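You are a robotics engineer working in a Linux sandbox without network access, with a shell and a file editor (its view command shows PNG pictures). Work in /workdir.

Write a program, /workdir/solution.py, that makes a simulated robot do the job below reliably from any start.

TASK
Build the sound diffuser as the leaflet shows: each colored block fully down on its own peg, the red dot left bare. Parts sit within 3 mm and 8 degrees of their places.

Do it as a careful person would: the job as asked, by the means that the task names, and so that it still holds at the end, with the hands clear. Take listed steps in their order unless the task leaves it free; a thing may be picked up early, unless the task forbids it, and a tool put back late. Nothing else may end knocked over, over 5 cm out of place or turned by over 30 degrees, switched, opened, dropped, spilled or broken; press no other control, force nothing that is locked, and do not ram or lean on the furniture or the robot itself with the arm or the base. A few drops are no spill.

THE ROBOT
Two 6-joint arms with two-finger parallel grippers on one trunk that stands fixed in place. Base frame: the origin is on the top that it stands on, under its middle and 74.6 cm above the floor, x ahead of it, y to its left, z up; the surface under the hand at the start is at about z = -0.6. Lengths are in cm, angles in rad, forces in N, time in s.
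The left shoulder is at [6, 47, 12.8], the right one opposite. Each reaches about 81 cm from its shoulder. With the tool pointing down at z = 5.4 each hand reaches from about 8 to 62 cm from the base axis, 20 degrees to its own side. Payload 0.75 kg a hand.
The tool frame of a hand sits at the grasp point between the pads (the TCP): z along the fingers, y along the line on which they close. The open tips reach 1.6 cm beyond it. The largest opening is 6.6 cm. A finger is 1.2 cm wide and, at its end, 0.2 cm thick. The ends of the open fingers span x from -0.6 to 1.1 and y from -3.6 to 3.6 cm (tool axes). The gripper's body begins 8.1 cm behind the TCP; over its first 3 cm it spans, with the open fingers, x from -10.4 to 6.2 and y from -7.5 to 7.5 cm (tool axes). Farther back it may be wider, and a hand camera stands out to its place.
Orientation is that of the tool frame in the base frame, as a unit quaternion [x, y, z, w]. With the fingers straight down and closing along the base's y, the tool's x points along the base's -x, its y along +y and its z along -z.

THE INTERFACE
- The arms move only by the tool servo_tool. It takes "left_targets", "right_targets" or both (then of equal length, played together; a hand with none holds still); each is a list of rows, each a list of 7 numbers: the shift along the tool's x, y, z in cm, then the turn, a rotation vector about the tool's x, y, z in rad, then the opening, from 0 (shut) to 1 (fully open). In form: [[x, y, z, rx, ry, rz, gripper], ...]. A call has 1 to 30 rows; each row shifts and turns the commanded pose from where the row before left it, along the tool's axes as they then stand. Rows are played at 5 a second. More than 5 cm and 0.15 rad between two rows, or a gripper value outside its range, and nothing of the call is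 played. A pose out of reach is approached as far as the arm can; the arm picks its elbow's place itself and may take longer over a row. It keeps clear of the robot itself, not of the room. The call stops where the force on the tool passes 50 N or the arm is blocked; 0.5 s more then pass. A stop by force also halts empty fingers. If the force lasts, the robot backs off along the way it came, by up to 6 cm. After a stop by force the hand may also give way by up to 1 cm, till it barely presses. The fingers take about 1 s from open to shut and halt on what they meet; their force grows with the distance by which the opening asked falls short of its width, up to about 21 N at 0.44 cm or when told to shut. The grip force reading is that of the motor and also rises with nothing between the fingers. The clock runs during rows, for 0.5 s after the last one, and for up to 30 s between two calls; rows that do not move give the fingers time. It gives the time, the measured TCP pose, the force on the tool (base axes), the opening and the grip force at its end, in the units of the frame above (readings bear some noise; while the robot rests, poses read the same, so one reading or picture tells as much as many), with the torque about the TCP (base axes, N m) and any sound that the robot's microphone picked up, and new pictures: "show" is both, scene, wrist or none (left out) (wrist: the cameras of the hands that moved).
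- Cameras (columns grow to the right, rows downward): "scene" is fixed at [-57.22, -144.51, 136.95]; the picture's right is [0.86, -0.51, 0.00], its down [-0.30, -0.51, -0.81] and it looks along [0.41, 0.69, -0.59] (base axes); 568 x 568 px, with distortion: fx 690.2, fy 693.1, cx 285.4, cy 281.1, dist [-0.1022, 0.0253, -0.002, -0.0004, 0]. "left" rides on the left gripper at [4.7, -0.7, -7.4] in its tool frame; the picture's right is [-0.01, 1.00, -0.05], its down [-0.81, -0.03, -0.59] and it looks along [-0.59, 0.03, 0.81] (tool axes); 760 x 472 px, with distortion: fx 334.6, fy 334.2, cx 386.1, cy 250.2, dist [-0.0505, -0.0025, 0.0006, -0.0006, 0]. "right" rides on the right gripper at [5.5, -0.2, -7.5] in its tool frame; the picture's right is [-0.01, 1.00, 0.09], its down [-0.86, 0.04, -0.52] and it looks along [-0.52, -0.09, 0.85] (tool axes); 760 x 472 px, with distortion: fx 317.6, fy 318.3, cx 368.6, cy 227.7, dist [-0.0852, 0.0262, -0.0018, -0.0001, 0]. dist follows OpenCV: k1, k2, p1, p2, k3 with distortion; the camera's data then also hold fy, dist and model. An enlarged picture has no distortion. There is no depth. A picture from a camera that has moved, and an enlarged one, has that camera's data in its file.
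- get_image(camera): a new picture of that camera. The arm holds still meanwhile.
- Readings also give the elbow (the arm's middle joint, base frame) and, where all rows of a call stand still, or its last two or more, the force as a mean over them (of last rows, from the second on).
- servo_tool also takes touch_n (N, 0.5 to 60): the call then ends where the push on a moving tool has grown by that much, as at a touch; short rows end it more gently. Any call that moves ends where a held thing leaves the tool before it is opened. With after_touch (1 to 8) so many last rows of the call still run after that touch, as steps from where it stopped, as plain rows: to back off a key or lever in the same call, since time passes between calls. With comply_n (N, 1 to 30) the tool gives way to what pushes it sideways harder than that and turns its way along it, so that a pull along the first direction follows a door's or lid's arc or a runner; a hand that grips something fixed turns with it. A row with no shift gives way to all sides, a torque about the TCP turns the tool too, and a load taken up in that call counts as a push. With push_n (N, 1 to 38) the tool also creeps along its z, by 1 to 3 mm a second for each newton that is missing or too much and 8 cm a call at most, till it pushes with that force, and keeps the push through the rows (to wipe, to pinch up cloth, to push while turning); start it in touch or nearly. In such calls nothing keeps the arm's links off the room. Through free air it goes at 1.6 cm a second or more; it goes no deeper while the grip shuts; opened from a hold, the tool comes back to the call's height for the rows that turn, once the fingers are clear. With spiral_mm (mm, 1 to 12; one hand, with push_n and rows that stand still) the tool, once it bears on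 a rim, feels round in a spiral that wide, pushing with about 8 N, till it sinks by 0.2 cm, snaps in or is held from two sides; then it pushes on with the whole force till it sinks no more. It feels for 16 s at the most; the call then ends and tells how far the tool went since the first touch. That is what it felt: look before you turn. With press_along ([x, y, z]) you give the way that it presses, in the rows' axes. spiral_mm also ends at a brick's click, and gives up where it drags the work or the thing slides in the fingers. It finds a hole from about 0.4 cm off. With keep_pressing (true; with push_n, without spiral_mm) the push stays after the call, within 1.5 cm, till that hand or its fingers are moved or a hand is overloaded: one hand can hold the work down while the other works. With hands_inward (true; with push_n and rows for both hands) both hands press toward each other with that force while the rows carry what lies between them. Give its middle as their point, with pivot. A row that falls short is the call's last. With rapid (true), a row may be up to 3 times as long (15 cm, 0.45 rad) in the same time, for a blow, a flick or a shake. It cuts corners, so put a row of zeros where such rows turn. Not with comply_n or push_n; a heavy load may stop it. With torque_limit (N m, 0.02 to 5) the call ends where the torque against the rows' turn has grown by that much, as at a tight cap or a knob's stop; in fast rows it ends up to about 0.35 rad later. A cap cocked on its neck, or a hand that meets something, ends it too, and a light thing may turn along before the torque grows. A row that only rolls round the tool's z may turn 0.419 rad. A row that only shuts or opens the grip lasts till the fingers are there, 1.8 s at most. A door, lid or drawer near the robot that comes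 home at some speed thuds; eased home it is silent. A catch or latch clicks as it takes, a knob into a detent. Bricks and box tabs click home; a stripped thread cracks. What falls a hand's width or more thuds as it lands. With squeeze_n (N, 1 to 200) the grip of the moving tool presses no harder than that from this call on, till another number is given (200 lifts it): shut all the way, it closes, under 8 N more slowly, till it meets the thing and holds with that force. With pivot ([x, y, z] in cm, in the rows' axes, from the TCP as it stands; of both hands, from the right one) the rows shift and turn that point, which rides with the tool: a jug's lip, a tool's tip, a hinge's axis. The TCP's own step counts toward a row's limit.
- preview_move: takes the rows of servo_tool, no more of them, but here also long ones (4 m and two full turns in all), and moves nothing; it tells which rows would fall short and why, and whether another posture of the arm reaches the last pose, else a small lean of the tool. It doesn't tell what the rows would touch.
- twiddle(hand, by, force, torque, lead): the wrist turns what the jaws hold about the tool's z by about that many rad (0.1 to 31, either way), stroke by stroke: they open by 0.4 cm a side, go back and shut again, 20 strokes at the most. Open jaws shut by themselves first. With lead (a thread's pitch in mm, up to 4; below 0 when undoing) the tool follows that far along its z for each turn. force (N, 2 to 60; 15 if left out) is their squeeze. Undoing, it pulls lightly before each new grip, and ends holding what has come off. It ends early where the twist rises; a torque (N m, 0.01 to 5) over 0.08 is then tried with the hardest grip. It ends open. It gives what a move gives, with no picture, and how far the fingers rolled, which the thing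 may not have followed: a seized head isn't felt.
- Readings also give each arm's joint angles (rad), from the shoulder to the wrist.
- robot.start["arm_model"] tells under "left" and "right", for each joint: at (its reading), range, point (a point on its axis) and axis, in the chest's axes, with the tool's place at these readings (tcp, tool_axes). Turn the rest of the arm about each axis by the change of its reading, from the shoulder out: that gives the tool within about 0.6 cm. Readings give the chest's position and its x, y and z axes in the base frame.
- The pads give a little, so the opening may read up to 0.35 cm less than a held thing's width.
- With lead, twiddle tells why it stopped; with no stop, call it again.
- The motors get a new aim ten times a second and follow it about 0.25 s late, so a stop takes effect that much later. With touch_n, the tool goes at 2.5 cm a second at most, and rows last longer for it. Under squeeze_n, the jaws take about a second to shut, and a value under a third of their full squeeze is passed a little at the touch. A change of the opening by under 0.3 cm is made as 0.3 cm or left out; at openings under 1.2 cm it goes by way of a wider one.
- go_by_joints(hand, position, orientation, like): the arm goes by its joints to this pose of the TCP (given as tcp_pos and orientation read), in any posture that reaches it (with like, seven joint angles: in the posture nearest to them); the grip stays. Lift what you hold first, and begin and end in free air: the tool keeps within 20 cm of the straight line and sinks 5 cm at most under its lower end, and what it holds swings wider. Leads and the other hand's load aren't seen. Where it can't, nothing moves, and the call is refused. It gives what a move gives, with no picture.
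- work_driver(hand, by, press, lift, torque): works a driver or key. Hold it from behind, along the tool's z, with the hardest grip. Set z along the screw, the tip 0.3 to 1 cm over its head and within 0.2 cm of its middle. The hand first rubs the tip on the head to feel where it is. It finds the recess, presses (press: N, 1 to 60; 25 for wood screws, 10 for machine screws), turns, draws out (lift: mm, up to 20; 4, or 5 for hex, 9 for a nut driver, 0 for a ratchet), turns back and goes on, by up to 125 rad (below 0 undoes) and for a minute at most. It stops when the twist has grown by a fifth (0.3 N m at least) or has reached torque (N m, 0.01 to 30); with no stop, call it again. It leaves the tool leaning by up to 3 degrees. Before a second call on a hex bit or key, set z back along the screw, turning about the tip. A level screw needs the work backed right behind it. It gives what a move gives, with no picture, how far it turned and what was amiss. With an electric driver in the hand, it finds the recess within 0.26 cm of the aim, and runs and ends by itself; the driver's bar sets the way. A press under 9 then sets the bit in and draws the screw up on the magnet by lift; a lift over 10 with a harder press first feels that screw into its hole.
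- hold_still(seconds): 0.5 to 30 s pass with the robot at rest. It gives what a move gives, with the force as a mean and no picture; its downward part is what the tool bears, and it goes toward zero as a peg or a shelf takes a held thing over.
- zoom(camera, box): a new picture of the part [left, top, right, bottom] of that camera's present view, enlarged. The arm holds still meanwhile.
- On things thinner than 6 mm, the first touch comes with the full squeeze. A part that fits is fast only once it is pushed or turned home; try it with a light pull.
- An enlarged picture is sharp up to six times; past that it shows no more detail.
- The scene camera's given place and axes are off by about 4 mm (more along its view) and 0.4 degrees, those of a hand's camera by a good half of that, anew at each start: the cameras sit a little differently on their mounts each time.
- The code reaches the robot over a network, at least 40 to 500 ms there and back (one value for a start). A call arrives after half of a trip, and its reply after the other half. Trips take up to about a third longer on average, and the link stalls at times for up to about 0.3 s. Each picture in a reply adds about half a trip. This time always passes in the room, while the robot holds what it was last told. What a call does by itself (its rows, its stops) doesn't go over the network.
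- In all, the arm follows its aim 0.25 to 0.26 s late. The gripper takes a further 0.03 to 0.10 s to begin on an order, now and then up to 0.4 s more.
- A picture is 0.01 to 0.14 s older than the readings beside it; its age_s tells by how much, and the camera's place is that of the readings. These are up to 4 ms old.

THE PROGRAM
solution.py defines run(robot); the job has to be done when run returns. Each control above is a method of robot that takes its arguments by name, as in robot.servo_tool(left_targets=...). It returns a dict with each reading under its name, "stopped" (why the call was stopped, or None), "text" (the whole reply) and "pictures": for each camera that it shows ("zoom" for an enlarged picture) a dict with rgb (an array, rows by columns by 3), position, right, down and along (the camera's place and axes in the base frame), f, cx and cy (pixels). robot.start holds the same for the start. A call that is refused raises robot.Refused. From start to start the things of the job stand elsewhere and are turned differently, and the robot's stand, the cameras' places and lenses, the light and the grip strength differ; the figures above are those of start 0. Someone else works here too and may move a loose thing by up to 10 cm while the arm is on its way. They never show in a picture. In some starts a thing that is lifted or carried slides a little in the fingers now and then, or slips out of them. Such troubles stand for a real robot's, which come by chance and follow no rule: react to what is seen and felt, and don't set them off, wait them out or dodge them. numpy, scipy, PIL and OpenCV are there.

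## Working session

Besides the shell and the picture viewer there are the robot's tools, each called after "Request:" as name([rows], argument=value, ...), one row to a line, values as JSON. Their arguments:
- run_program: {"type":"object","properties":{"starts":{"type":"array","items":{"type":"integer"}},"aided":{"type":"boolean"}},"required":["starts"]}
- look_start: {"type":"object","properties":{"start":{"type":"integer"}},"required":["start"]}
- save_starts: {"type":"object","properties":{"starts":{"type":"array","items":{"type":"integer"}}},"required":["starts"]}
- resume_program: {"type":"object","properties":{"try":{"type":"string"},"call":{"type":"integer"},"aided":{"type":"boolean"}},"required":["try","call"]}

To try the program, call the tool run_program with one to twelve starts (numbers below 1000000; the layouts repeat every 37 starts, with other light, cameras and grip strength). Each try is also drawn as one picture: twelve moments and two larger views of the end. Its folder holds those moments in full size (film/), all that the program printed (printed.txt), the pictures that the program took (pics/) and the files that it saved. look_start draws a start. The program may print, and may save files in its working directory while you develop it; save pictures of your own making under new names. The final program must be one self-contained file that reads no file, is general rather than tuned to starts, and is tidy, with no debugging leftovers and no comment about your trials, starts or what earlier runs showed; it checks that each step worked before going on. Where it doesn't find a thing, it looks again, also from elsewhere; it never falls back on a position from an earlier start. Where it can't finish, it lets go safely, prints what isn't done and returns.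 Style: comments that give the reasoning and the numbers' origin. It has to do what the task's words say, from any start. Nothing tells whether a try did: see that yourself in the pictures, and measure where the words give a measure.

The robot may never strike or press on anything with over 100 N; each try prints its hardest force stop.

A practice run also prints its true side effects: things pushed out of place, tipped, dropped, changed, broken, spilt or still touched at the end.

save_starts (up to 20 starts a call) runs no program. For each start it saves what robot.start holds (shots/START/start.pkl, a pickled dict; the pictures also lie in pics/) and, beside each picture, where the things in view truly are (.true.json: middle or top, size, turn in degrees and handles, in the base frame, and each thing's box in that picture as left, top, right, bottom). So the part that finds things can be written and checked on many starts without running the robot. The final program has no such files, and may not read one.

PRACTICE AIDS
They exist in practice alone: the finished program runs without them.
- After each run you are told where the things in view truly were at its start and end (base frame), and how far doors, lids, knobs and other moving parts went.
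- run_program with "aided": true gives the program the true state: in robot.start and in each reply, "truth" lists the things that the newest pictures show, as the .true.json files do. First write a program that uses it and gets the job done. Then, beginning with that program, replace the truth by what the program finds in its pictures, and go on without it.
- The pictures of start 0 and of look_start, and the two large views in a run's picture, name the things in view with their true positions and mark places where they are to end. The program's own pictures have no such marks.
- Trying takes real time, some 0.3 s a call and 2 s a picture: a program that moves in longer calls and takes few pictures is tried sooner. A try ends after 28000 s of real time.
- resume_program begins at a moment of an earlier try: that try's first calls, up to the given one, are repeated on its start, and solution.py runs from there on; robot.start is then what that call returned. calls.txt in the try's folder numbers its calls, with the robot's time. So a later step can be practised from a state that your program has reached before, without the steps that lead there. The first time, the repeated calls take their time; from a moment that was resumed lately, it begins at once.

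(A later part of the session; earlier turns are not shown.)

```bash
cd /workdir && cat src/55_room.py src/60_plan.py
```

```text
# ---------------------------------------------------------------- keeping clear

# The camera post between the arms (its foot, and its tube, which leans back), the arms' turrets and base plates,
# and the round zone about each turret that the robot keeps its hands out of, as preview_move shows it.
STANDS = [(shift(z=3), np.array([5.0, 5.0, 5.0])),
          (shift(z=7) @ pose((0, -0.235, 0)) @ shift(z=25), np.array([2.5, 2.5, 25])),
          *((shift(6, y, 7), np.array([6.0, 6.0, 8.0])) for y in (47, -47)),
          *((shift(6, y, 0), np.array([10.0, 10.0, 1.0])) for y in (47, -47)),
          *((pose(k * np.pi / 6 * UP, (6, y, 0)), np.array([11.2, 3.0, 8.3])) for y in (47, -47) for k in range(6))]
# The gripper's rail, both camera brackets and the motor, as boxes (lowest and highest corner) in tool axes.
HAND_BOXES = [((-3, -7.5, -10.1), (3.5, 7.5, -7.2)), ((3.5, -2.5, -10), (7.2, 2.5, -6.3)),
              ((-10.8, -2.4, -14), (-3, 2.4, -9.5)), ((-3.2, -3.2, -20), (3.2, 3.2, -12))]
LINK_RADIUS = 4.0
FINGER_GAP = 1.3       # the jaws open this much wider than a block


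def walls(world, leaflet):
    """Where walls may stand: right behind the leaflet and the blocks, and 2 cm beside the arms' base plates."""
    back = max([apply(leaflet[0], np.array([way, 1, 1]) * leaflet[1])[0] for way in (-1, 1)]
               + [block.T[0, 3] + 5 for block in world.blocks])
    return [(shift(x, y), np.full(3, 100.0)) for x, y in ((back + 100, 0), (0, 159), (0, -159))]


def box_points(low, high, spacing=1.8):
    """Points on a box's faces, nearer together than half the width of the thinnest thing around."""
    axes = [np.linspace(a, b, int(np.ceil((b - a) / spacing)) + 1) for a, b in zip(low, high)]
    points = np.array(list(itertools.product(*axes)))
    return points[(np.isclose(points, low) | np.isclose(points, high)).any(1)]


HAND_BODY = np.vstack([box_points(*box) for box in HAND_BOXES])


def hand_points(opening):
    """The hand's surface in tool axes. The fingers are wedges that widen from their tips at z = 1.6."""
    fingers = [(x, way * (opening / 2 + y), 1.6 - back) for back in (0, 0.6, 1.3, 2.1, 3.1, 4.3, 5.6, 7)
               for x in np.linspace(-0.1 - 0.35 * back, 0.9 + 0.34 * back, 2 + int(back / 2))
               for y in (0, 0.25 + min(0.39 * back, 2.4)) for way in (-1, 1)]
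    return np.vstack([fingers, HAND_BODY])


def opening_for(holds, scale):
    """How far the jaws have to open to pass a block that has this pose, or these, in tool axes."""
    return np.minimum(BLOCK * scale * abs(holds[..., 1, :2]).sum(-1) + FINGER_GAP, FULL_OPENING)


def clearances(world, linkage, tools, points, ignore):
    """For each tool pose, the arm's least distance to the things of known shape, and a cost for the clutter.

    The clutter's outline is too rough to forbid anything, so the cost grows with how much of the arm is near it.
    """
    spine = linkage.spine(tools)
    places = np.hstack([points @ np.swapaxes(tools[:, :3, :3], 1, 2) + tools[:, None, :3, 3], spine])
    radii = np.r_[np.zeros(len(points)), np.full(spine.shape[1], LINK_RADIUS)]
    distance = np.minimum(places[..., 2] - world.table, 8)
    for T, half in world.fixtures + [body.box(world.scale) for body in world.bodies() if body not in ignore]:
        near = (abs(places - T[:3, 3]) < abs(T[:3, :3]) @ half + 6).all(2)
        distance[near] = np.minimum(distance[near], box_distance(places[near], T, half))
    clutter = world.off_clutter(places) - radii
    cost = 1.5 * np.maximum(2 - clutter.min(1), 0) + np.sqrt(np.maximum(1 - clutter, 0).sum(1))
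    return (distance - radii).min(1), cost


def ascent(linkage, T, height):
    """Stops from the reading T up to a height: straight up as far as the arm gets, then drawn in or leant out."""
    rises = np.linspace(0, max(height - T[2, 3], 0), 25)
    reached = np.cumprod(linkage.margin(np.array([shift(z=rise) @ T for rise in rises])) > 0.03)
    stop, top = shift(z=rises[max(reached.sum() - 1, 0)]) @ T, shift(z=rises[-1]) @ T
    if reached.all():
        return [stop]
    out = unit((T[:3, 3] - linkage.shoulder) * (1, 1, 0))
    changes = sorted(itertools.product(np.arange(-12, 20, 2), np.arange(0, 0.9, 0.15)),
                     key=lambda change: abs(change[0]) + 25 * change[1])
    tops = np.array([moved(top, np.r_[-pull * out, lean * np.cross(out, UP)]) for pull, lean in changes])
    return [stop, tops[np.minimum(linkage.margin(tops), 0.12).argmax()]]


class Mishap(Exception):
    """A step did not go as planned. The program looks at things again and goes on."""


class Arm:
    """An arm with its camera and the block it holds. Its methods take true tool poses."""

    def __init__(self, robot, side):
        self.drive = Drive(robot, side)
        self.eye, self.linkage = Eye(self.drive, robot.start["pictures"][side]), self.drive.linkage
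        self.load, self.hold = None, None          # the block in the fingers, and its pose in tool axes
        self.expected_hold = None                  # where the fit of that pose starts
        self.hold_is_sure = False                  # whether the last picture bore that pose out
        self.has_missed = False                    # whether the block, held like this, has missed its peg
        # Ahead of its own shoulder, the hand is out of the other arm's reach and above everything.
        self.rest = self.came_from = pose(DOWNWARD, (31, 0.96 * self.linkage.shoulder[1], 28))

    @property
    def tool(self):
        return self.eye.true_pose(self.drive.reading)

    @property
    def resting(self):
        return norm(difference(self.rest, self.tool)[:3]) < 5

    def outline(self, world):
        """Points on the hand and on what it holds, in tool axes."""
        points = hand_points(self.drive.width)
        if self.load:
            half = self.load.box(world.scale)[1]
            points = np.vstack([points, apply(self.hold, box_points(-half, half) + half * UP)])
        return points

    def play(self, readings):
        stopped = self.drive.follow(readings) if readings else "no clear way"
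        if stopped:
            raise Mishap(stopped)

    def go(self, T, speed=8.0):
        self.play(straight(self.drive.reading, self.eye.reading_for(T), speed))

    def settle(self, T, within, speed=8.0):
        """Go to a pose in free air, and correct what friction leaves over, down to so many cm sideways."""
        for _ in range(3):
            off = difference(T, self.tool)
            if norm(off[:2]) < within and abs(off[2]) < 0.25 and norm(off[3:]) < within / 8:
                break
            self.go(T, speed)

    def push_down(self, T, least, most, aside=(0, 0), gate=np.inf):
        """Press towards the pose T below, harder step by step. Returns whether the tool came to a firm stop there.

        The force rises to `least` newtons in any case, and to `most` while the tool is short of T or still sinks.
        A tool that touches down `aside` moves over once friction lets it take a leaning block's top along.
        One that the first 9 N don't get below the height `gate` bears on the wrong thing.
        """
        drive, goal, heights, home = self.drive, self.eye.reading_for(T), [np.inf], False
        for _ in range(25):
            still_aside = np.interp(drive.pressing(), (6, 18), (1, 0)) * np.array(aside)
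            aim = shift(*still_aside, drive.reading[2, 3] - goal[2, 3]) @ goal
            if drive.bear_down(aim, 5 if drive.pressing() < 12 else 3, self.tool):
                return False
            heights.append(drive.reading[2, 3] - goal[2, 3])
            home = abs(heights[-1]) < 0.15 and heights[-2] - heights[-1] < 0.05
            # Below T, the fingers are sliding down the block, or have slipped off its top.
            too_low = heights[-1] < (-0.13 if self.load else -0.5)
            # Near the limit of the pads' friction a block swings between them, and takes the tool aside.
            astray = norm(difference(drive.reading, aim)[:2]) > 0.18
            swings = self.load and astray and drive.pressing() > 12 and heights[-1] < PEG_HEIGHT / 2
            self.has_missed = drive.pressing() > 9 and heights[-1] > gate
            # The force reading includes the joints' friction. At 50 N the robot stops itself.
            enough = drive.pressing() > (least if home else most) or drive.force[2] > most + 8 or norm(drive.force) > 43
            if enough or too_low or swings or self.has_missed:
                break
        drive.relax()
        if self.has_missed:
            raise Mishap("the block stands on the top of its peg")
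        return home

    def is_free(self, world, T, room):
        """Whether the arm reaches a pose, and has that much room there."""
        known, clutter = clearances(world, self.linkage, T[None], self.outline(world), [self.load])
        return known[0] > room and clutter[0] == 0 and self.linkage.margin(T, self.eye.offsets) > 0.05

    def routes(self, goal):
        """Ways up, across and down to a reading, the lowest first.

        For each: all its rows, those that aren't vertical, and the angle by which it cuts into the joints' limits.
        """
        start = self.drive.reading
        lowest, at_ends = max(start[2, 3], goal[2, 3]), min(*self.linkage.margin(np.array([start, goal])), 0)
        heights = np.arange(lowest, max(lowest + 5, 31), 2)
        for height, turning in itertools.product(heights, ((0, 1), (0.5, 1), (0, 0.5))):
            up, down = ascent(self.linkage, start, height), ascent(self.linkage, goal, height)[::-1]
            across = swing(self.linkage, up[-1], down[0], turning)
            across = (straight(*up) if len(up) > 1 else []) + across + (straight(*down) if len(down) > 1 else [])
            excess = max(at_ends - self.linkage.margin(np.array(across)).min(), 0)
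            if excess < 0.1:
                yield straight(start, up[0]) + across + straight(down[-1], goal), across, excess

    def way_to(self, world, T):
        """The lowest way to a pose that leaves 1.5 cm to everything, or else the clearest, or None."""
        points, options = self.outline(world), []
        # A hand that already is too near to something has to be allowed to leave.
        least = min(0.1, clearances(world, self.linkage, self.tool[None], points, [self.load])[0][0] - 0.1)
        for rows, across, excess in self.routes(self.eye.reading_for(T)):
            tools = [self.eye.true_pose(reading) for reading in across]
            tools += [moved(a, difference(b, a) / 2) for a, b in zip(tools, tools[1:])]
            known, clutter = clearances(world, self.linkage, np.array(tools), points, [self.load])
            if known.min() > least:
                options.append((4 * max(1.5 - known.min(), 0) + clutter.mean() + 30 * excess, rows))
                if options[-1][0] < 0.01:
                    break
        return min(options, key=lambda option: option[0])[1] if options else None

    def travel(self, world, T):
        rows = self.way_to(world, T)
        # From its resting place the arm has the most ways open. Failing that, it goes back to where it came from.
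        for stop in (self.rest, self.came_from):
            if rows is None and not self.resting and (detour := self.way_to(world, stop)):
                self.play(detour)
                rows = self.way_to(world, T)
        start = self.tool
        self.play(rows)
        self.came_from = self.above(start, self.rest[2, 3])

    def above(self, T, height):
        """The pose straight over T at that height, or as near to it as the arm gets."""
        return self.eye.true_pose(ascent(self.linkage, self.eye.reading_for(T), height)[0])

    def aimed(self, cameras, target, sideways):
        """Tool poses that put the camera at those places with the target ahead of the fingers."""
        z = unit(target - cameras)
        y = unit(np.cross(sideways, z))
        poses = poses_through(Rotation.from_matrix(np.stack([np.cross(y, z), y, z], -1)), np.zeros(3), cameras)
        rolls = np.array([pose(roll * UP) for roll in (0, 1.4, -1.4, 2.6, -2.6)])
        # The part of the picture that the fingers leave free lies about 0.27 rad off the tool's axis.
        return (poses[:, None] @ rolls @ pose((0, 0.27, 0)) @ pose(at=-self.eye.mount[:3, 3])).reshape(-1, 4, 4)

    def viewpoint(self, target):
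        """A pose for a first look at a point of the table: high over everything, and short of the leaflet."""
        foot = self.linkage.shoulder * (1, 1, 0)
        out = np.array([np.clip(target[0] - 3, 20, 38), target[1], 0]) - foot
        cameras = foot + unit(out) * np.clip(norm(out) - 3, 24, 42) + np.outer((38, 34, 30), UP)
        poses = self.aimed(cameras, np.r_[target, 0], out)
        return poses[np.minimum(self.linkage.margin(poses, self.eye.offsets), 0.1).argmax()]

    def vantage(self, world, target, merit):
        """The free pose facing the target whose camera place has the best merit(places), and that merit."""
        random = np.random.default_rng(0)
        cameras = target + unit(random.normal(UP, (0.5, 0.5, 0), (600, 3))) * random.uniform(28, 36, (600, 1))
        poses = self.aimed(cameras, target, (cameras - self.linkage.shoulder) * (1, 1, 0))
        # A stray block may lie on top of the tallest ones, and the room behind the stands has not been looked at.
        safe = (poses[:, 2, 3] > world.table + 21) & (poses[:, 0, 3] > 2)
        poses = poses[safe & (self.linkage.margin(poses, self.eye.offsets) > 0.1)]
        if len(poses):
            effort = norm(self.linkage.joints(poses) - self.linkage.joints(self.tool), axis=1)
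            merits = merit((poses @ self.eye.mount)[:, :3, 3]) - 0.08 * effort
            for i in itertools.islice((i for i in np.argsort(-merits) if self.is_free(world, poses[i], 2.5)), 12):
                if self.way_to(world, poses[i]):
                    return merits[i], poses[i]
        return -np.inf, None
# ---------------------------------------------------------------- choosing grips

# One block carried by one arm: its pose in the tool's axes, where it starts and ends, and the peg there, if any.
Move = namedtuple("Move", "cost arm block hold start goal cell")
NO_MOVE = Move(np.inf, *[None] * 6)
QUARTERS = np.array([pose(quarter * np.pi / 2 * UP) for quarter in range(4)])
DETOUR = 9.0                       # the cost at which setting a block down on the way is the better choice


def grip_at(height, lean, point=PADS):
    """A block's pose in tool axes when a point of the tool is that high on it and the tool leans by so many degrees."""
    return inverse(pose(DOWNWARD, height * UP) @ pose((0, np.radians(lean), 0)) @ pose(at=-point))


def holds(block, scale):
    """Ways to hold a block between two of its sides, as its poses in tool axes, and what each costs.

    The tool leans about the closing line. At 10 degrees the camera sees a side of the block and the pegs around.
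    Near 30 degrees it is straight over the block and sees only its top; leaning the other way hides the pegs.
    """
    height, ways = HEIGHT[block.kind] * scale, []
    for lean in range(-40, 51, 10) if block.T[2, 2] > 0.95 else range(-175, 180, 15):
        cost = np.interp(lean, (-90, -40, 0, 10, 20, 30, 50, 90), (1, 4, 0.2, 0, 0.3, 1, 1.6, 1))
        # Neighbours on the panel are 2.3 cm lower at least, which leaves room for the shallower grip.
        for depth in (1.5, 2.2) if abs(lean) < 60 else (height / 2, height - 1.8):
            ways.append((grip_at(height - depth, lean), cost + 0.3 * (depth < 2)))
        # A block that is hemmed in is taken by a corner, or across its edges: friction holds it even so.
        for z in (0.55, height / 2, height - 0.55) if block.hemmed_in else ():
            ways += [(grip_at(z, lean) @ shift(x=way * (BLOCK / 2 * scale - 0.55)), cost + 5) for way in (-1, 0, 1)]
            ways += [(grip_at(z, lean) @ pose(turn * UP), cost + 5 + 12 * abs(turn)) for turn in (-0.4, -0.2, 0.2, 0.4)]
    return tuple(np.array(part) for part in zip(*ways))


def station_costs(world, arm, T, grips, rise, ignore, narrower=0.0):
    """For each grip and quarter turn, the cost of having a block at T and `rise` above it; infinite if impossible."""
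    tools = (T @ QUARTERS @ np.linalg.inv(grips)[:, None]).reshape(-1, 4, 4)
    margin = np.minimum(*(arm.linkage.margin(shift(z=z) @ tools, arm.eye.offsets) for z in (0, rise)))
    openings = np.repeat(np.maximum(opening_for(grips, world.scale) - narrower, 0), 4).round(1)
    costs = np.full(len(tools), np.inf)
    for opening in set(openings[margin > 0.05]):
        fit = (margin > 0.05) & (openings == opening)
        known, clutter = clearances(world, arm.linkage, tools[fit], hand_points(opening), ignore)
        costs[fit] = (np.where(known > 0.1, 4 * np.maximum(1.2 - known, 0) ** 2, np.inf)
                      + clutter + 10 * np.maximum(0.25 - margin[fit], 0))
    # Poses like those at which something went wrong cost more, and after the third time they are left alone.
    failures = sum((np.exp(-np.square((tools - aim) * (2.5, 2.5, 2.5, 0.4)).sum((1, 2)))
                    for aim in world.setbacks if aim is not None), np.zeros(len(tools)))
    return (costs + np.where(failures < 2.2, 2 * failures ** 2, np.inf)).reshape(-1, 4)


def entry_height(world, cell):
    """How high over its seat a block has to come in to pass over the pegs and its neighbours."""
    neighbours = [HEIGHT[block.kind] for block in world.in_state("seated")
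                  if abs(np.subtract(block.cell, cell)).max() == 1]
    return max(neighbours, default=PEG_HEIGHT) * world.scale + 0.8


def best_moves(world, arms, block, goals, ignore=()):
    """For each goal (pose, peg or None), the cheapest Move that takes the block there in one grip."""
    grips, grip_costs = holds(block, world.scale)
    moves, ignore = [NO_MOVE] * len(goals), [block, *ignore]
    slopes = abs((block.T @ QUARTERS @ np.linalg.inv(grips)[:, None])[..., 2, 1])
    for arm in arms:
        taking = station_costs(world, arm, block.T, grips, 4.5, ignore, block.hemmed_in * FINGER_GAP / 2)
        taking += np.where(slopes < 0.75, 12 * slopes ** 2, np.inf)       # level jaws come down past it most easily
        taking += grip_costs[:, None]
        usable = np.isfinite(taking.min(1))
        for i, (goal, cell) in enumerate(goals if usable.any() else []):
            rise = entry_height(world, cell) + 1 if cell else 4.5
            putting = station_costs(world, arm, goal, grips[usable], rise, ignore)
            costs = taking[usable].min(1) + putting.min(1)
            if cell:
                costs[~is_square(grips[usable])] = np.inf
            k = costs.argmin()
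            if costs[k] < moves[i].cost:
                moves[i] = Move(costs[k], arm, block, grips[usable][k], block.T @ QUARTERS[taking[usable][k].argmin()],
                                goal @ QUARTERS[putting[k].argmin()], cell)
    return moves


def free_places(world, block, count=8):
    """Places on the table with room for that block and the fingers, the nearest to both arms first."""
    places = np.moveaxis(np.mgrid[10:52:2, -24:44:2, 0:1], 0, -1).reshape(-1, 3) + (world.table + 3) * UP
    room, chosen = world.room(places, world.others(block)), []
    for i in np.argsort(norm((places[:, :2] - (22, 0)) * (0.6, 1), axis=1) - 3 * np.minimum(room, 8)):
        if room[i] > 4.5 and all(norm(places[i] - other) > 5 for other, _ in chosen):
            chosen.append((places[i], room[i]))
    return [(place - 3 * UP, room) for place, room in chosen[:count]]


def resting_poses(world, block, least_upright):
    """Poses in which the block can be set down on the table: upright (1), lying (0) or upside down (-1)."""
    half, poses = block.box(world.scale)[1], []
    for place, room in free_places(world, block):
        attitudes = [(turn, tip, half[2]) for turn in (0, np.pi / 4) for tip in (0, np.pi)]
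        if room > half[2] + 2:
            attitudes += [(turn, np.pi / 2, half[0]) for turn in np.arange(6) * np.pi / 3]
        poses += [pose(turn * UP, place + z * UP) @ pose((0, tip, 0)) @ shift(z=-half[2]) for turn, tip, z in attitudes]
    return [T for T in poses if T[2, 2] > least_upright - 0.5]


def detour(world, arms, block, seats):
    """A Move that sets the block down where, and how, it is nearer to getting onto one of the seats."""
    options = []
    goals = [(goal, None) for goal in resting_poses(world, block, block.T[2, 2] - 0.3 * block.hemmed_in)]
    for move in best_moves(world, arms, block, goals):
        if move.arm:
            upright = [(shift(*move.goal[:2, 3], world.table), None)] if move.goal[2, 2] < 0.5 else []
            onward = min(then.cost + (0 if then.cell else 2.5 * DETOUR)
                         for then in best_moves(world, arms, Body(block.kind, move.goal), seats + upright, [block]))
            if move.goal[2, 2] > block.T[2, 2] + 0.4 or block.hemmed_in:       # that is progress in itself
                onward = min(onward, (3 - move.goal[2, 2]) * DETOUR)
            options.append(move._replace(cost=move.cost + onward))
    return min(options, key=lambda move: move.cost, default=NO_MOVE)


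def make_way(world, arms, block):
    """A Move that takes the nearest loose neighbour away from a block that the hand can't get at."""
    def distance(point):
        return norm((point - block.middle(world.scale))[:2])

    others = [other for other in world.in_state("loose", "askew") if 0 < distance(other.middle(world.scale)) < 15]
    for other in sorted(others, key=lambda other: distance(other.middle(world.scale)) - other.middle(world.scale)[2]):
        goals = [(pose(at=place), None) for place, _ in free_places(world, other, 16) if distance(place) > 16]
        move = min(best_moves(world, arms, other, goals), key=lambda move: move.cost, default=NO_MOVE)
        if move.arm:
            return move
    return NO_MOVE


def next_move(world, arms, blocks, cells):
    """What to do next to get these blocks of one colour onto those pegs."""
    seats = [(world.seat(cell), cell) for cell in cells]
    for stray in world.in_state("askew"):         # a block of a later colour that has fallen onto the panel
        in_the_way = box_distance(stray.middle(world.scale) * (1, 1, 0), *world.panel.box(world.scale)) < 2
        if in_the_way and stray not in blocks:
            move = detour(world, arms, stray, seats)
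            if move.arm:
                return move
    table = [best_moves(world, arms, block, seats) for block in blocks]
    # Blocks and pegs are paired all at once, so that no block is left with a peg that its arm can't reach.
    pairings = ([row[i] for row, i in zip(table, order)] for order in itertools.permutations(range(len(cells))))
    moves = min(pairings, key=lambda moves: sum(min(move.cost, 2 * DETOUR) for move in moves))
    # A block that lies askew may be in the others' way, so it goes first.
    for block, move in sorted(zip(blocks, moves), key=lambda pair: (pair[0].state != "askew", pair[1].cost)):
        if move.cost > DETOUR:
            other = detour(world, arms, block, seats)
            move = other if other.cost + 4 < move.cost else move
        if move.arm:
            return move
    move = min((make_way(world, arms, block) for block in blocks), key=lambda move: move.cost)
    if move.arm or all(block.hemmed_in for block in blocks):
        return move
    for block in blocks:
        block.hemmed_in = True
    return next_move(world, arms, blocks, cells)


def onward_move(world, arm, cells):
    """Where to take the block that an arm already holds: onto one of the pegs, or else back to the table."""
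    well_held = is_square(arm.hold) and arm.hold_is_sure and not arm.has_missed
    seats = [(world.seat(cell), cell) for cell in cells if well_held]
    for goals in (seats, [(goal, None) for goal in resting_poses(world, arm.load, -1)]):
        moves = []
        for goal, cell in goals:
            rise = entry_height(world, cell) + 1 if cell else 4.5
            costs = station_costs(world, arm, goal, arm.hold[None], rise, [arm.load])[0] + DETOUR * (1 - goal[2, 2])
            moves.append(Move(costs.min(), arm, arm.load, arm.hold, arm.load.T, goal @ QUARTERS[costs.argmin()], cell))
        move = min(moves, key=lambda move: move.cost, default=NO_MOVE)
        if move.cost < np.inf:
            return move
    return NO_MOVE


def has_slid(move):
    """Whether the block has shifted so far in the fingers that the rest of the move has to be planned anew."""
    return slid_by(move.hold, move.arm.hold, 0.7) or (move.cell is not None and not move.arm.hold_is_sure)


def pressing_point(block, scale):
    """Where to press a block, in its own axes: on its top, towards the high side if it leans, but over the peg.

    A leaning block turns about its low edge, so the force there is levered up by as much as 1.4 times.
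    """
    return np.r_[np.clip(20 * block.T[2, :2], -PEG / 2, PEG / 2), HEIGHT[block.kind]] * scale


def pressing_pose(world, arms, block):
    """The arm, and the tool's pose, that put the shut finger tips on that point when the block is fully down."""
    leans, best = np.arange(-50, 51, 10), (np.inf, None, None)
    spot = world.seat(block.cell, block.T) @ pose(at=pressing_point(block, world.scale))
    # Shut, the tips reach a millimetre farther; leaning, they touch with a corner.
    grips = np.array([grip_at(0, lean, PADS + (-0.5 * np.sign(lean), 0, 0.1)) for lean in leans])
    for arm in arms:
        costs = station_costs(world, arm, spot, grips, 4, [block], FULL_OPENING) + abs(leans[:, None] - 10) / 20
        k, quarter = np.unravel_index(costs.argmin(), costs.shape)
        if costs.min() < best[0]:
            best = costs.min(), arm, spot @ QUARTERS[quarter] @ inverse(grips[k])
    return best[1:]
```

```bash
cd /workdir && cat src/00_head.py src/20_shapes.py src/90_debug.py; cat tmp/chk.py tmp/paste.py
```

```text
"""Builds the sound diffuser: each block goes onto the peg that the leaflet's chart gives its colour.

1. Both hand cameras look over the table. Edge models of the panel, the blocks and the chart are fitted to the pictures.
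2. The blocks are set in the leaflet's order: cream, orange, teal, brown. The motors' readings are some degrees off,
   so each block is lined up by pictures that show it together with the panel.
3. Each block is pushed home, measured, and pressed with the finger tips for as long as it stands proud or leans.
4. When a thing has slipped or been moved, the table is looked over again and the work goes on from there.

Lengths are in cm, angles in rad and forces in N. Poses are in the base frame unless something else is said.
"""

import itertools
from collections import namedtuple

import cv2
import numpy as np
from numpy.linalg import norm
from scipy import ndimage
from scipy.spatial.transform import Rotation

# ---------------------------------------------------------------- the things

# The kit's proportions in cm, measured in enlarged pictures. Its overall size is found anew by the cameras.
HEIGHT = {"cream": 3.5, "orange": 6.0, "teal": 8.5, "brown": 11.0}   # in the order of the leaflet's steps
COUNT = {"cream": 4, "orange": 4, "teal": 4, "brown": 3}             # the leaflet's parts list
BLOCK, BLOCK_ROUNDING, HOLE = 4.0, 0.08, 1.75
PANEL, SLAB, PITCH, DOT = 19.8, 2.1, 4.3, 3.0
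PEG, PEG_SHOULDER, PEG_TOP, PEG_HEIGHT = 1.6, 1.0, 1.2, 1.2
CELLS = list(itertools.product(range(4), repeat=2))
DOT_CELL = (3, 0)             # this defines the axes of both the panel and its chart
PEG_CELLS = [cell for cell in CELLS if cell != DOT_CELL]
CHART_SCALE, LEAFLET_LEAN = 0.555, np.pi / 3                          # of the drawing; from the table
SHEET = np.array([(-64.0, -12.2, -30), (15.9, 45.3, 0.3)])           # sheet and prop, about the full-size drawing
CLUTTER_ORIGIN = np.array([0.0, -50.0, 1.0])                         # corner of the grid that maps other things
FULL_OPENING = 6.6
PADS = np.array([0.4, 0, 1.6])     # in tool axes: the fingers touch with their very tips
COLOURS = ["cream", "orange", "teal", "brown", "wood", "red", "pale", "tinted"]
CORNERS = np.array(list(itertools.product((-1, 1), repeat=3)))
SQUARE = np.array([(-1, -1, 0), (1, -1, 0), (1, 1, 0), (-1, 1, 0)]) / 2


def cell_place(cell, z=0.0):
    return np.array([(cell[0] - 1.5) * PITCH, (cell[1] - 1.5) * PITCH, z])


class Shape:
    """What a rigid thing looks like.

    edges: rows of (start, end, normal of one face, normal of the other face)
    spots: (point, normal, colour) on its faces
    boxes: (centre, half sizes) of its solid parts
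    """

    def __init__(self, edges, spots=(), boxes=(), rounding=0.0):
        self.edges, self.spots, self.rounding = np.array(edges, float), list(spots), rounding
        self.boxes = np.array(boxes, float).reshape(-1, 2, 3)
        self.spot_places = np.array([spot[:2] for spot in spots], float).reshape(-1, 2, 3)
        self.spot_colours = np.array([COLOURS.index(spot[2]) for spot in spots], int)
        self.lengths = norm(self.edges[:, 1] - self.edges[:, 0], axis=1)

    def sample(self, counts):
        """So many points on each edge, each with the edge's direction and its two face normals."""
        edges = np.repeat(self.edges, counts, axis=0)
        share = np.concatenate([(np.arange(n) + 0.75) / (n + 0.5) for n in counts])[:, None]
        run = edges[:, 1] - edges[:, 0]
        return edges[:, 0] + share * run, unit(run), edges[:, 2], edges[:, 3]


def facing(sight, first, second):
    """Which edges show along the lines of sight, and which of them lie on the outline.

    The blunt edge between a peg's top and its chamfer has too little contrast unless it is on the outline.
    """
    a, b = (sight * first).sum(-1) < 0, (sight * second).sum(-1) < 0
    faint = ((first * second).sum(-1) > 0.5) & (second[..., 2] > 0.99) & (first[..., 2] < 0.99)
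    return np.where(faint, a ^ b, a | b), a ^ b


def square_prism(rings, centre=(0, 0, 0)):
    """Edges of a solid with a square section, given as (width, height) rings from the bottom up."""
    edges = []
    for quarter in range(4):
        out, side = pose(quarter * np.pi / 2 * UP)[:3, :2].T
        ends = [[centre + (out + way * side) * width / 2 + z * UP for way in (-1, 1)] for width, z in rings]
        slopes = [(a[0] - b[0]) / 2 / (b[1] - a[1]) for a, b in zip(rings, rings[1:])]
        faces = [-UP] + [unit(out + slope * UP) for slope in slopes] + [UP]
        edges += [(*ring, faces[i], faces[i + 1]) for i, ring in enumerate(ends)]
        edges.append((ends[0][1], ends[1][1], out, side))
    return edges


def block_shape(colour):
    """A block, with its origin in the middle of the face that has the hole."""
    half = np.array([BLOCK, BLOCK, HEIGHT[colour]]) / 2
    spots = []
    for axis, way in itertools.product(range(3), (-1, 1)):
        normal, a, b = np.roll(np.eye(3), -axis, axis=0)
        spots += [((way * normal + u * a + v * b + UP) * half, way * normal, colour)
                  for u, v in itertools.product((-0.7, 0, 0.7), repeat=2) if u or v]
    return Shape(square_prism([(BLOCK, 0), (BLOCK, HEIGHT[colour])]), spots, [(half * UP, half)], BLOCK_ROUNDING)


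def panel_shape():
    """The panel, with its origin on the table under its middle."""
    edges = square_prism([(PANEL, 0), (PANEL, SLAB)])
    boxes = [(SLAB / 2 * UP, (PANEL / 2, PANEL / 2, SLAB / 2))]
    for cell in PEG_CELLS:
        edges += square_prism([(PEG, 0), (PEG, PEG_SHOULDER), (PEG_TOP, PEG_HEIGHT)], cell_place(cell, SLAB))
        boxes.append((cell_place(cell, SLAB + PEG_SHOULDER / 2), (PEG / 2, PEG / 2, PEG_SHOULDER / 2)))
    between = np.array([-9.1, -PITCH, 0, PITCH, 9.1])
    spots = [((x, y, SLAB), UP, "wood") for x, y in itertools.product(between, repeat=2)]
    spots += [(cell_place(DOT_CELL, SLAB) + 0.3 * DOT * np.array([np.cos(a), np.sin(a), 0]), UP, "red")
              for a in np.arange(8) * np.pi / 4]
    return Shape(edges, spots, boxes)


def chart_shape():
    """The leaflet's FROM ABOVE drawing, at the size of the panel that it shows."""
    squares = [(np.zeros(3), PANEL)] + [(cell_place(cell), BLOCK) for cell in CELLS]
    rim = np.linspace(SQUARE, np.roll(SQUARE, 1, axis=0), 6).reshape(-1, 3) * PANEL
    spots = [(0.93 * point, UP, "tinted") for point in rim] + [(1.1 * point, UP, "pale") for point in rim]
    return Shape([(centre + width * SQUARE[i - 1], centre + width * SQUARE[i], UP, UP)
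                  for centre, width in squares for i in range(4)], spots)


def finger_outline(opening, way):
    """Corners of a finger's outline as its hand's camera sees it, in tool axes, from the near root to the far one."""
    outline = np.array([(1.555, 1.368, -1.5), (0.897, 0.141, 1.6), (0.897, -0.046, 1.6),
                        (-0.081, -0.046, 1.6), (-1.939, 0.43, -4.0)])
    return (outline + (0, opening / 2, 0)) * (1, way, 1)


SHAPES = {colour: block_shape(colour) for colour in HEIGHT} | {
    "panel": panel_shape(), "chart": chart_shape(),
    "hole": Shape([(HOLE * SQUARE[i - 1], HOLE * SQUARE[i], -UP, -UP) for i in range(4)])}


class Body:
    """A thing at a pose.

    A block's state is 'loose' (upright on the table), 'askew' (lying anyhow), 'held',
    'proud' (on its peg, but not known to be fully down) or 'seated'.
    """

    def __init__(self, kind, T, state="loose"):
        self.kind, self.shape, self.T, self.state = kind, SHAPES[kind], T, state
        self.cell, self.presses = None, 0      # the peg that it is on, and how often it was pressed there
        self.hole_known, self.hemmed_in = True, False

    @property
    def name(self):
        return f"the {self.kind} block" if self.kind in HEIGHT else f"the {self.kind}"

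    def middle(self, scale):
        return apply(self.T, self.shape.boxes[0, 0] * scale)

    def box(self, scale):
        """Pose and half sizes of the box round it, pegs included."""
        half = self.shape.boxes.sum(1).max(0) * (1, 1, 0.5) * scale
        return self.T @ shift(z=half[2]), half


class World:
    """The kit as last seen. The panel's origin also gives the table's height."""

    def __init__(self):
        self.scale, self.panel, self.blocks = 1.0, None, []
        self.fixtures, self.clutter = [], None     # boxes as (pose, half sizes); a grid of distances
        self.setbacks = []      # for each mishap since a block was last seated, the tool pose that was aimed at

    @property
    def table(self):
        return self.panel.T[2, 3]

    def bodies(self):
        return ([self.panel] if self.panel else []) + self.blocks

    def others(self, block):
        return [body for body in self.bodies() if body is not block]

    def landmarks(self):
        return [body for body in self.bodies() if body.state not in ("held", "proud")]

    def in_state(self, *states):
        return [block for block in self.blocks if block.state in states]

    def missing(self, colour):
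        return COUNT[colour] - sum(block.kind == colour for block in self.blocks)

    def off_clutter(self, places):
        """Rough distance to the things that are not of the kit."""
        cells = np.maximum(places - CLUTTER_ORIGIN, (-np.inf, -np.inf, 0))
        return ndimage.map_coordinates(self.clutter, np.moveaxis(cells, -1, 0), order=1, cval=8) - 0.5

    def room(self, places, bodies):
        """Distance to the nearest of these bodies, the fixtures and the clutter."""
        boxes = self.fixtures + [body.box(self.scale) for body in bodies]
        return np.min([self.off_clutter(places)] + [box_distance(places, *box) for box in boxes], axis=0)

    def seat(self, cell, like=None):
        """Pose of a block fully down on a peg, in the quarter turn nearest to the pose `like`."""
        T = self.panel.T @ pose(at=cell_place(cell, SLAB) * self.scale)
        return T if like is None else nearest_quarter(T, like)


def nearest_quarter(T, like):
    turn = yaw_of(inverse(T) @ like)
    return T @ pose((turn - wrap(turn, np.pi / 2)) * UP)
# ---------------------------------------------------------------- DEBUG LAYER (never in the final file)
import pickle, time, os
np.set_printoptions(precision=2, suppress=True, linewidth=170)
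_LOG = open('trace.txt', 'w'); _N = [0]; _K = np.r_[1, 1, 1, 57.3, 57.3, 57.3]; _REC = []
def log(*a): print(*a, file=_LOG, flush=True)
def _wrap(owner, name, after, before=None):
    f = getattr(owner, name)
    def g(*a, **k):
        b = before(*a, **k) if before else None
        try: r = f(*a, **k)
        except Mishap as e: log('  !!', name, str(e)[:90]); raise
        if after: after(r, b, *a, **k)
        return r
    setattr(owner, name, g)
_vi = View.__init__
def _vinit(s, picture, *a):
    _vi(s, picture, *a); s.n = _N[0]; _N[0] += 1
    s.meta = {k: v for k, v in picture.items() if k != 'rgb'}
    cv2.imwrite('v%03d.jpg' % s.n, np.asarray(picture['rgb'])[..., ::-1], [cv2.IMWRITE_JPEG_QUALITY, 97, cv2.IMWRITE_JPEG_SAMPLING_FACTOR, cv2.IMWRITE_JPEG_SAMPLING_FACTOR_444])
    _REC.append(dict(meta=s.meta, reading=s.reading, opening=s.opening, side=s.eye.drive.side))
View.__init__ = _vinit
def _state(w): return [(b.kind, b.T, b.state, b.cell) for b in w.bodies()]
def _blook(job, arm): return arm.hold, arm.tool, _state(job.world), (arm.eye.state, arm.eye.covariance, arm.eye.offsets, arm.eye.posture)
def _alook(v, b, job, arm):
    w = job.world; t = min(w.blocks, key=lambda c: norm((c.middle(w.scale) - v.tool[:3, 3])[:2]))
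    ev = lambda c: '%s %d/%.2f/%.2f' % (c.kind[0], *evidence(v, c, w.bodies(), w.scale))
    s = '  v%d t%.0f agr %d/%.2f %s %s d%s' % (v.n, arm.drive.reply['time'], *agreement(w, v, w.landmarks()), ev(w.panel), ev(t), difference(v.tool, b[1])[:3])
    if arm.load:
        s += ' dh%s' % (difference(arm.hold, b[0]) * _K)
        m = getattr(job, 'mv', None)
        if m and m.cell:
            off = difference(arm.load.T, w.seat(m.cell, m.goal)) * _K
            if norm(off[:2]) < 3: s += ' off%s' % off
    log(' '.join(s.split()))
    _REC[v.n].update(tool=v.tool, hold0=b[0], hold=arm.hold, before=b[2], eye=b[3], after=_state(w), mount=arm.eye.mount, white=arm.eye.white, scale=w.scale)
_wrap(Job, 'look', _alook, _blook)
def _bmove(job, m):
    job.mv = m
    log('MOVE', m.arm.drive.side, m.block.kind, m.block.state, m.start[:3, 3].round(1), '->', m.cell, m.goal[:3, 3].round(1), 'lean %.0f cost %.1f w %.2f' % (np.degrees(np.arctan2(m.hold[0, 2], -m.hold[2, 2])), m.cost, m.arm.drive.width))
_wrap(Job, 'take', None, _bmove)
def _bput(job, m):
    if m is not getattr(job, 'mv', None): _bmove(job, m)
_wrap(Job, 'insert', None, _bput); _wrap(Job, 'set_down', None, _bput)
_P = []
_wrap(Drive, 'bear_down', lambda r, b, d, aim, f, tool: _P.append((d.reading, d.pressing(), d.force[2], r, aim, d.force, tool, d.linkage.shoulder, d._strain(), d._give(tool))))
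_PP = []
def _apush(r, b, arm, T, *a, **k):
    D = np.array([difference(p[0], p[4]) for p in _P]); _PP.append((arm.load and arm.load.kind, list(_P), a)); pickle.dump(_PP, open('push.pkl', 'wb'))
    log('  push', *['%.2f/%.0f/%.0f' % (arm.eye.true_pose(p[0])[2, 3] - T[2, 3], p[1], p[2]) for p in _P], 'drift %.2f %.1f' % (norm(D[:, :2], axis=1).max(), 57 * norm(D[:, 3:], axis=1).max()), r, (_P[-1][3] or '')[:80]); _P.clear()
_wrap(Arm, 'push_down', _apush, lambda *a, **k: _P.clear())
_wrap(Job, 'press', None, lambda job, b: log('PRESS', b.kind, b.cell))
_sp = fit_on_peg
def fit_on_peg(w, v, b):
    r = _sp(w, v, b)
    if len(v) > 2: return r
    log('  onpeg', r, ' '.join(str(difference(b.T, w.seat(b.cell, b.T)) * _K).split())); return r
_fh = find_hole
def find_hole(w, v, b):
    _fh(w, v, b); log('  found', b.kind, b.middle(w.scale).round(1), 'axis', b.T[:3, 2], 'known', b.hole_known, 'edges %d/%.2f' % edges_found(v, [b], w.bodies(), w.scale), [x.n for x in v])
def _aw(r, b, job, *a):
    w = job.world
    log('WORLD s %.3f' % w.scale, *['%s%s%s' % (c.kind[0], c.state[0], c.middle(w.scale).round(1)) for c in w.bodies() if c.state != 'seated'], 'missing', [w.missing(c) for c in COUNT])
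    pickle.dump((w.fixtures, w.clutter.astype(np.float16)), open('room.pkl', 'wb'))
_wrap(Job, 'survey', _aw); _wrap(Job, 'take_stock', _aw, lambda job, *a: log('STOCK', job.focus))
_F = []
def _afollow(r, b, d, path):
    miss = difference(d.reading, path[-1]); _F.append((d.side, b, path[-1], d.reading, d.band, d._strain(), len(path), d.force[2], d.grip, r))
    if r or norm(miss[:3]) > 1.5: log('  miss', miss * _K, 'way', difference(path[-1], b)[:3], (r or '')[:90])
_wrap(Drive, 'follow', _afollow, lambda d, path: d.reading)
_SHOVE = 0.0
_DROP, _RND, _play, _ND = 0.0, np.random.default_rng(), Arm.play, [0]
def _dplay(arm, rows):
    if arm.load and len(rows) > 12 and _RND.random() < _DROP and not _ND[0]:
        _ND[0] = 3; _play(arm, rows[:int(len(rows) * _RND.uniform(0.2, 1))]); arm.drive.set_opening(6.6); arm.drive.set_opening(0); log('TESTDROP', arm.load.kind, arm.tool[:3, 3])
        raise Mishap('test drop')
    if arm.load and len(rows) > 12: _ND[0] = max(_ND[0] - 1, 0)
    _play(arm, rows)
Arm.play = _dplay
def _shove(job, m):
    w = job.world
    if _RND.random() < _SHOVE:
        a, r = _RND.uniform(0, 6.28), _RND.uniform(2, 8); P = w.panel.T
        D = moved(P, np.array([r * np.cos(a), r * np.sin(a), 0, 0, 0, _RND.normal(0, 0.15)])) @ inverse(P)
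        if min([box_distance(b.T[:3, 3] + UP, D @ w.panel.box(w.scale)[0], w.panel.box(w.scale)[1]) for b in w.in_state('loose', 'askew')], default=9) > 2.5 and m.block.kind in ('cream', 'orange'):
            for b in [w.panel] + w.in_state('seated'): b.T = D @ b.T
            log('TESTSHOVE', difference(w.panel.T, P) * _K)
_wrap(Job, 'insert', None, _shove)
_TRUTH = {}; _SEEN = set()
class _Tap:
    def __init__(s, robot): s._r = robot
    def __getattr__(s, n): return getattr(s._r, n)
    def get_image(s, **k):
        r = s._r.get_image(**k); _TRUTH[_N[0]] = r.get('truth'); return r
    def servo_tool(s, **k):
        r = s._r.servo_tool(**k)
        for l in r['text'].splitlines():
            if not l.startswith(('left_', 'right_', 'time', 'chest', 'stopped')) and l[:25] not in _SEEN: _SEEN.add(l[:25]); log('  >>', l[:200])
        return r
_run = run
def run(robot):
    t = time.time()
    try: _run(_Tap(robot))
    finally:
        pickle.dump((_REC, {k: v for k, v in robot.start.items() if k != 'pictures'}, {c: {k: v for k, v in p.items() if k != 'rgb'} for c, p in robot.start['pictures'].items()}), open('rec.pkl', 'wb'))
        pickle.dump((_F, _TRUTH), open('more.pkl', 'wb'))
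        print('views', _N[0], 'real %.0f cpu %.0f' % (time.time() - t, time.process_time()))
"""end errors from the logged truth of aided runs"""
import sys,pickle,numpy as np
H={"cream":3.5,"orange":6.0,"teal":8.5,"brown":11.0}
def judge(name,p,yaw,B,s=None):
    P=np.array([b[1] for b in B]);best=None
    for s_ in ([s] if s else np.arange(.9,1.1,.002)):
        for dy in (-.4,-.2,0,.2,.4):
            a=np.radians(yaw+dy);R=np.array([[np.cos(a),-np.sin(a)],[np.sin(a),np.cos(a)]]);L=(P[:,:2]-p[:2])@R
            c=np.round(L/(4.3*s_)+1.5);e=np.c_[L-(c-1.5)*4.3*s_,P[:,2]-p[2]-np.array([(0.45+H[b[0]]/2)*s_ for b in B])]
            k=np.minimum(np.linalg.norm(e,axis=1),.4).sum()
            if best is None or k<best[0]: best=(k,c,e,s_)
    _,c,e,s=best;n=np.linalg.norm(e,axis=1);d={tuple(int(x) for x in k):b[0][0].upper() for k,b in zip(c,B)}
    chart=''.join(d.get((i,j),'.') for i in range(4) for j in range(4));i=n.argmax()
    print(name,len(B),chart,'OK' if chart=='CBOTTOBCOTCB.CTO' and n.max()<.3 else 'CHECK','worst %.2f %s%s'%(n.max(),B[i][0],c[i].astype(int)),'maxz %.2f'%e[:,2].max(),'tilt',sorted(b[2] for b in B)[-3:],'top3',np.sort(n)[-3:].round(2))
if __name__=='__main__':
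  for run in sys.argv[1:]:
    F,TR=pickle.load(open(f'{run}/more.pkl','rb'));T=max([TR[k] for k in sorted(TR)[-3:]][::-1],key=lambda t:sum('block' in x['name'] for x in t))
    p=[x for x in T if 'diffuser' in x['name']][0]
    judge(run[5:],np.array(p['centre']),p['yaw'],[(x['name'].split()[0],x['centre'],x['tilt']) for x in T if x['name'].split()[0] in H and 'block' in x['name']],p['size'][0]/19.8)
"""stdin lines: name | px py pz yaw | x y z yaw ... (15 blocks in the order cream x4, orange x4, teal x4, brown x3)"""
import sys,numpy as np
sys.path.insert(0,'/workdir/tmp');from chk import judge
K=['cream']*4+['orange']*4+['teal']*4+['brown']*3
for l in sys.stdin:
    if '|' not in l: continue
    n,p,b=l.split('|');p=np.array(p.split(),float);b=np.array(b.replace(';',' ').split(),float).reshape(-1,4)
    judge(n,p[:3],p[3],[(k,x[:3],int(abs((x[3]-p[3]+45)%90-45))) for k,x in zip(K[15-len(b):],b)])
```

```bash
cd /workdir && cat tmp/holderr.py; ls runs | sed 's/_.*//' | sort | uniq -c | tail -14; grep -h '^MOVE' runs/03[01]_*/trace.txt | awk '{k=$3; for(i=1;i<=NF;i++) if($i=="lean") l=$(i+1); c[k" "l]++} END{for(x in c) print x, c[x]}' | sort -k1,1 -k2,2n | tr '\n' ';'; df -h /workdir | tail -1
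```

```text
exec(open('/workdir/exp/dev.py').read())
import re
R=[]
for d in sorted(glob.glob('runs/02[5689]_*')+glob.glob('runs/031_*')):
    rec=pickle.load(open(d+'/rec.pkl','rb'))[0];TR=pickle.load(open(d+'/more.pkl','rb'))[1]
    for l in open(d+'/trace.txt'):
        if l.startswith('MOVE'): kind=l.split()[2];lean=int(l.split('lean')[1].split()[0]);k=0
        m=re.match(r'v(\d+) .*off\[',l)
        if not m or kind not in('brown','teal'): continue
        n=int(m[1]);r=rec[n];t=TR.get(n);k+=1
        if not t or k<2: continue
        t=t['things'] if isinstance(t,dict) else t
        held=[b for b in r['after'] if b[2]=='held'][0];s=r['scale'];c=apply(held[1],(0,0,HEIGHT[kind]*s/2))
        if held[1][2,3]-r['after'][0][1][2,3]<5: continue
        def err(kind,c):
            e=[np.array(x['centre'])-c for x in t if x['name'].startswith(kind)];return min(e,key=norm) if e else np.full(3,9.)
        ref=[err(b[0],apply(b[1],(0,0,HEIGHT[b[0]]*s/2))) for b in r['after'] if b[2]=='seated'];ref=[e for e in ref if norm(e)<1.5]
        e=err(kind,c)
        if len(ref)<3 or norm(e)>2: continue
        e=(e-np.mean(ref,0))@held[1][:3,:3]
        R.append((kind=='brown',r['side']=='left',lean,abs(apply(inverse(r['hold']),r['mount'][:3,3])[0])-2*s,*e[:2]))
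R=np.array(R)
for b in(1,0):
  for lo,hi in[(-3,0.1),(0.1,0.6),(0.6,1.1),(1.1,2),(2,3.5),(3.5,20)]:
    a=R[(R[:,0]==b)&(R[:,3]>lo)&(R[:,3]<=hi)]
    if len(a): print('brown' if b else 'teal',lo,hi,len(a),'left %.1f'%a[:,1].mean(),'lean',np.median(a[:,2]),'rms',np.sqrt((a[:,4:]**2).mean(0)).round(3)*10,'max',abs(a[:,4:]).max(0)*10)
      6 016
      2 017
      8 018
      1 024
      8 025
      8 026
      2 027
      6 028
      6 029
      4 030
      6 031
     12 032
     12 033
      7 034
brown -40 1;brown 0 6;brown 5 1;brown 10 18;brown 20 6;brown 30 4;brown 40 5;brown 50 2;brown 80 1;brown 110 1;cream -145 4;cream -144 2;cream -115 2;cream -100 1;cream -20 2;cream -10 4;cream 0 17;cream 1 1;cream 5 2;cream 10 22;cream 15 2;cream 20 6;cream 29 1;cream 30 5;cream 35 6;cream 40 5;cream 140 1;orange -115 1;orange -100 2;orange -20 1;orange -10 1;orange -0 3;orange 0 19;orange 10 19;orange 20 13;orange 21 1;orange 22 1;orange 30 6;orange 35 7;orange 40 1;orange 49 1;orange 50 6;orange 65 1;orange 80 2;orange 95 2;teal -130 1;teal -115 5;teal -70 2;teal -30 1;teal -10 1;teal 0 6;teal 10 32;teal 20 8;teal 30 8;teal 35 7;teal 39 1;teal 40 2;teal 49 1;teal 50 7;teal 95 1;teal 110 1;/dev/vda        252G   14G   69G  17% /
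```

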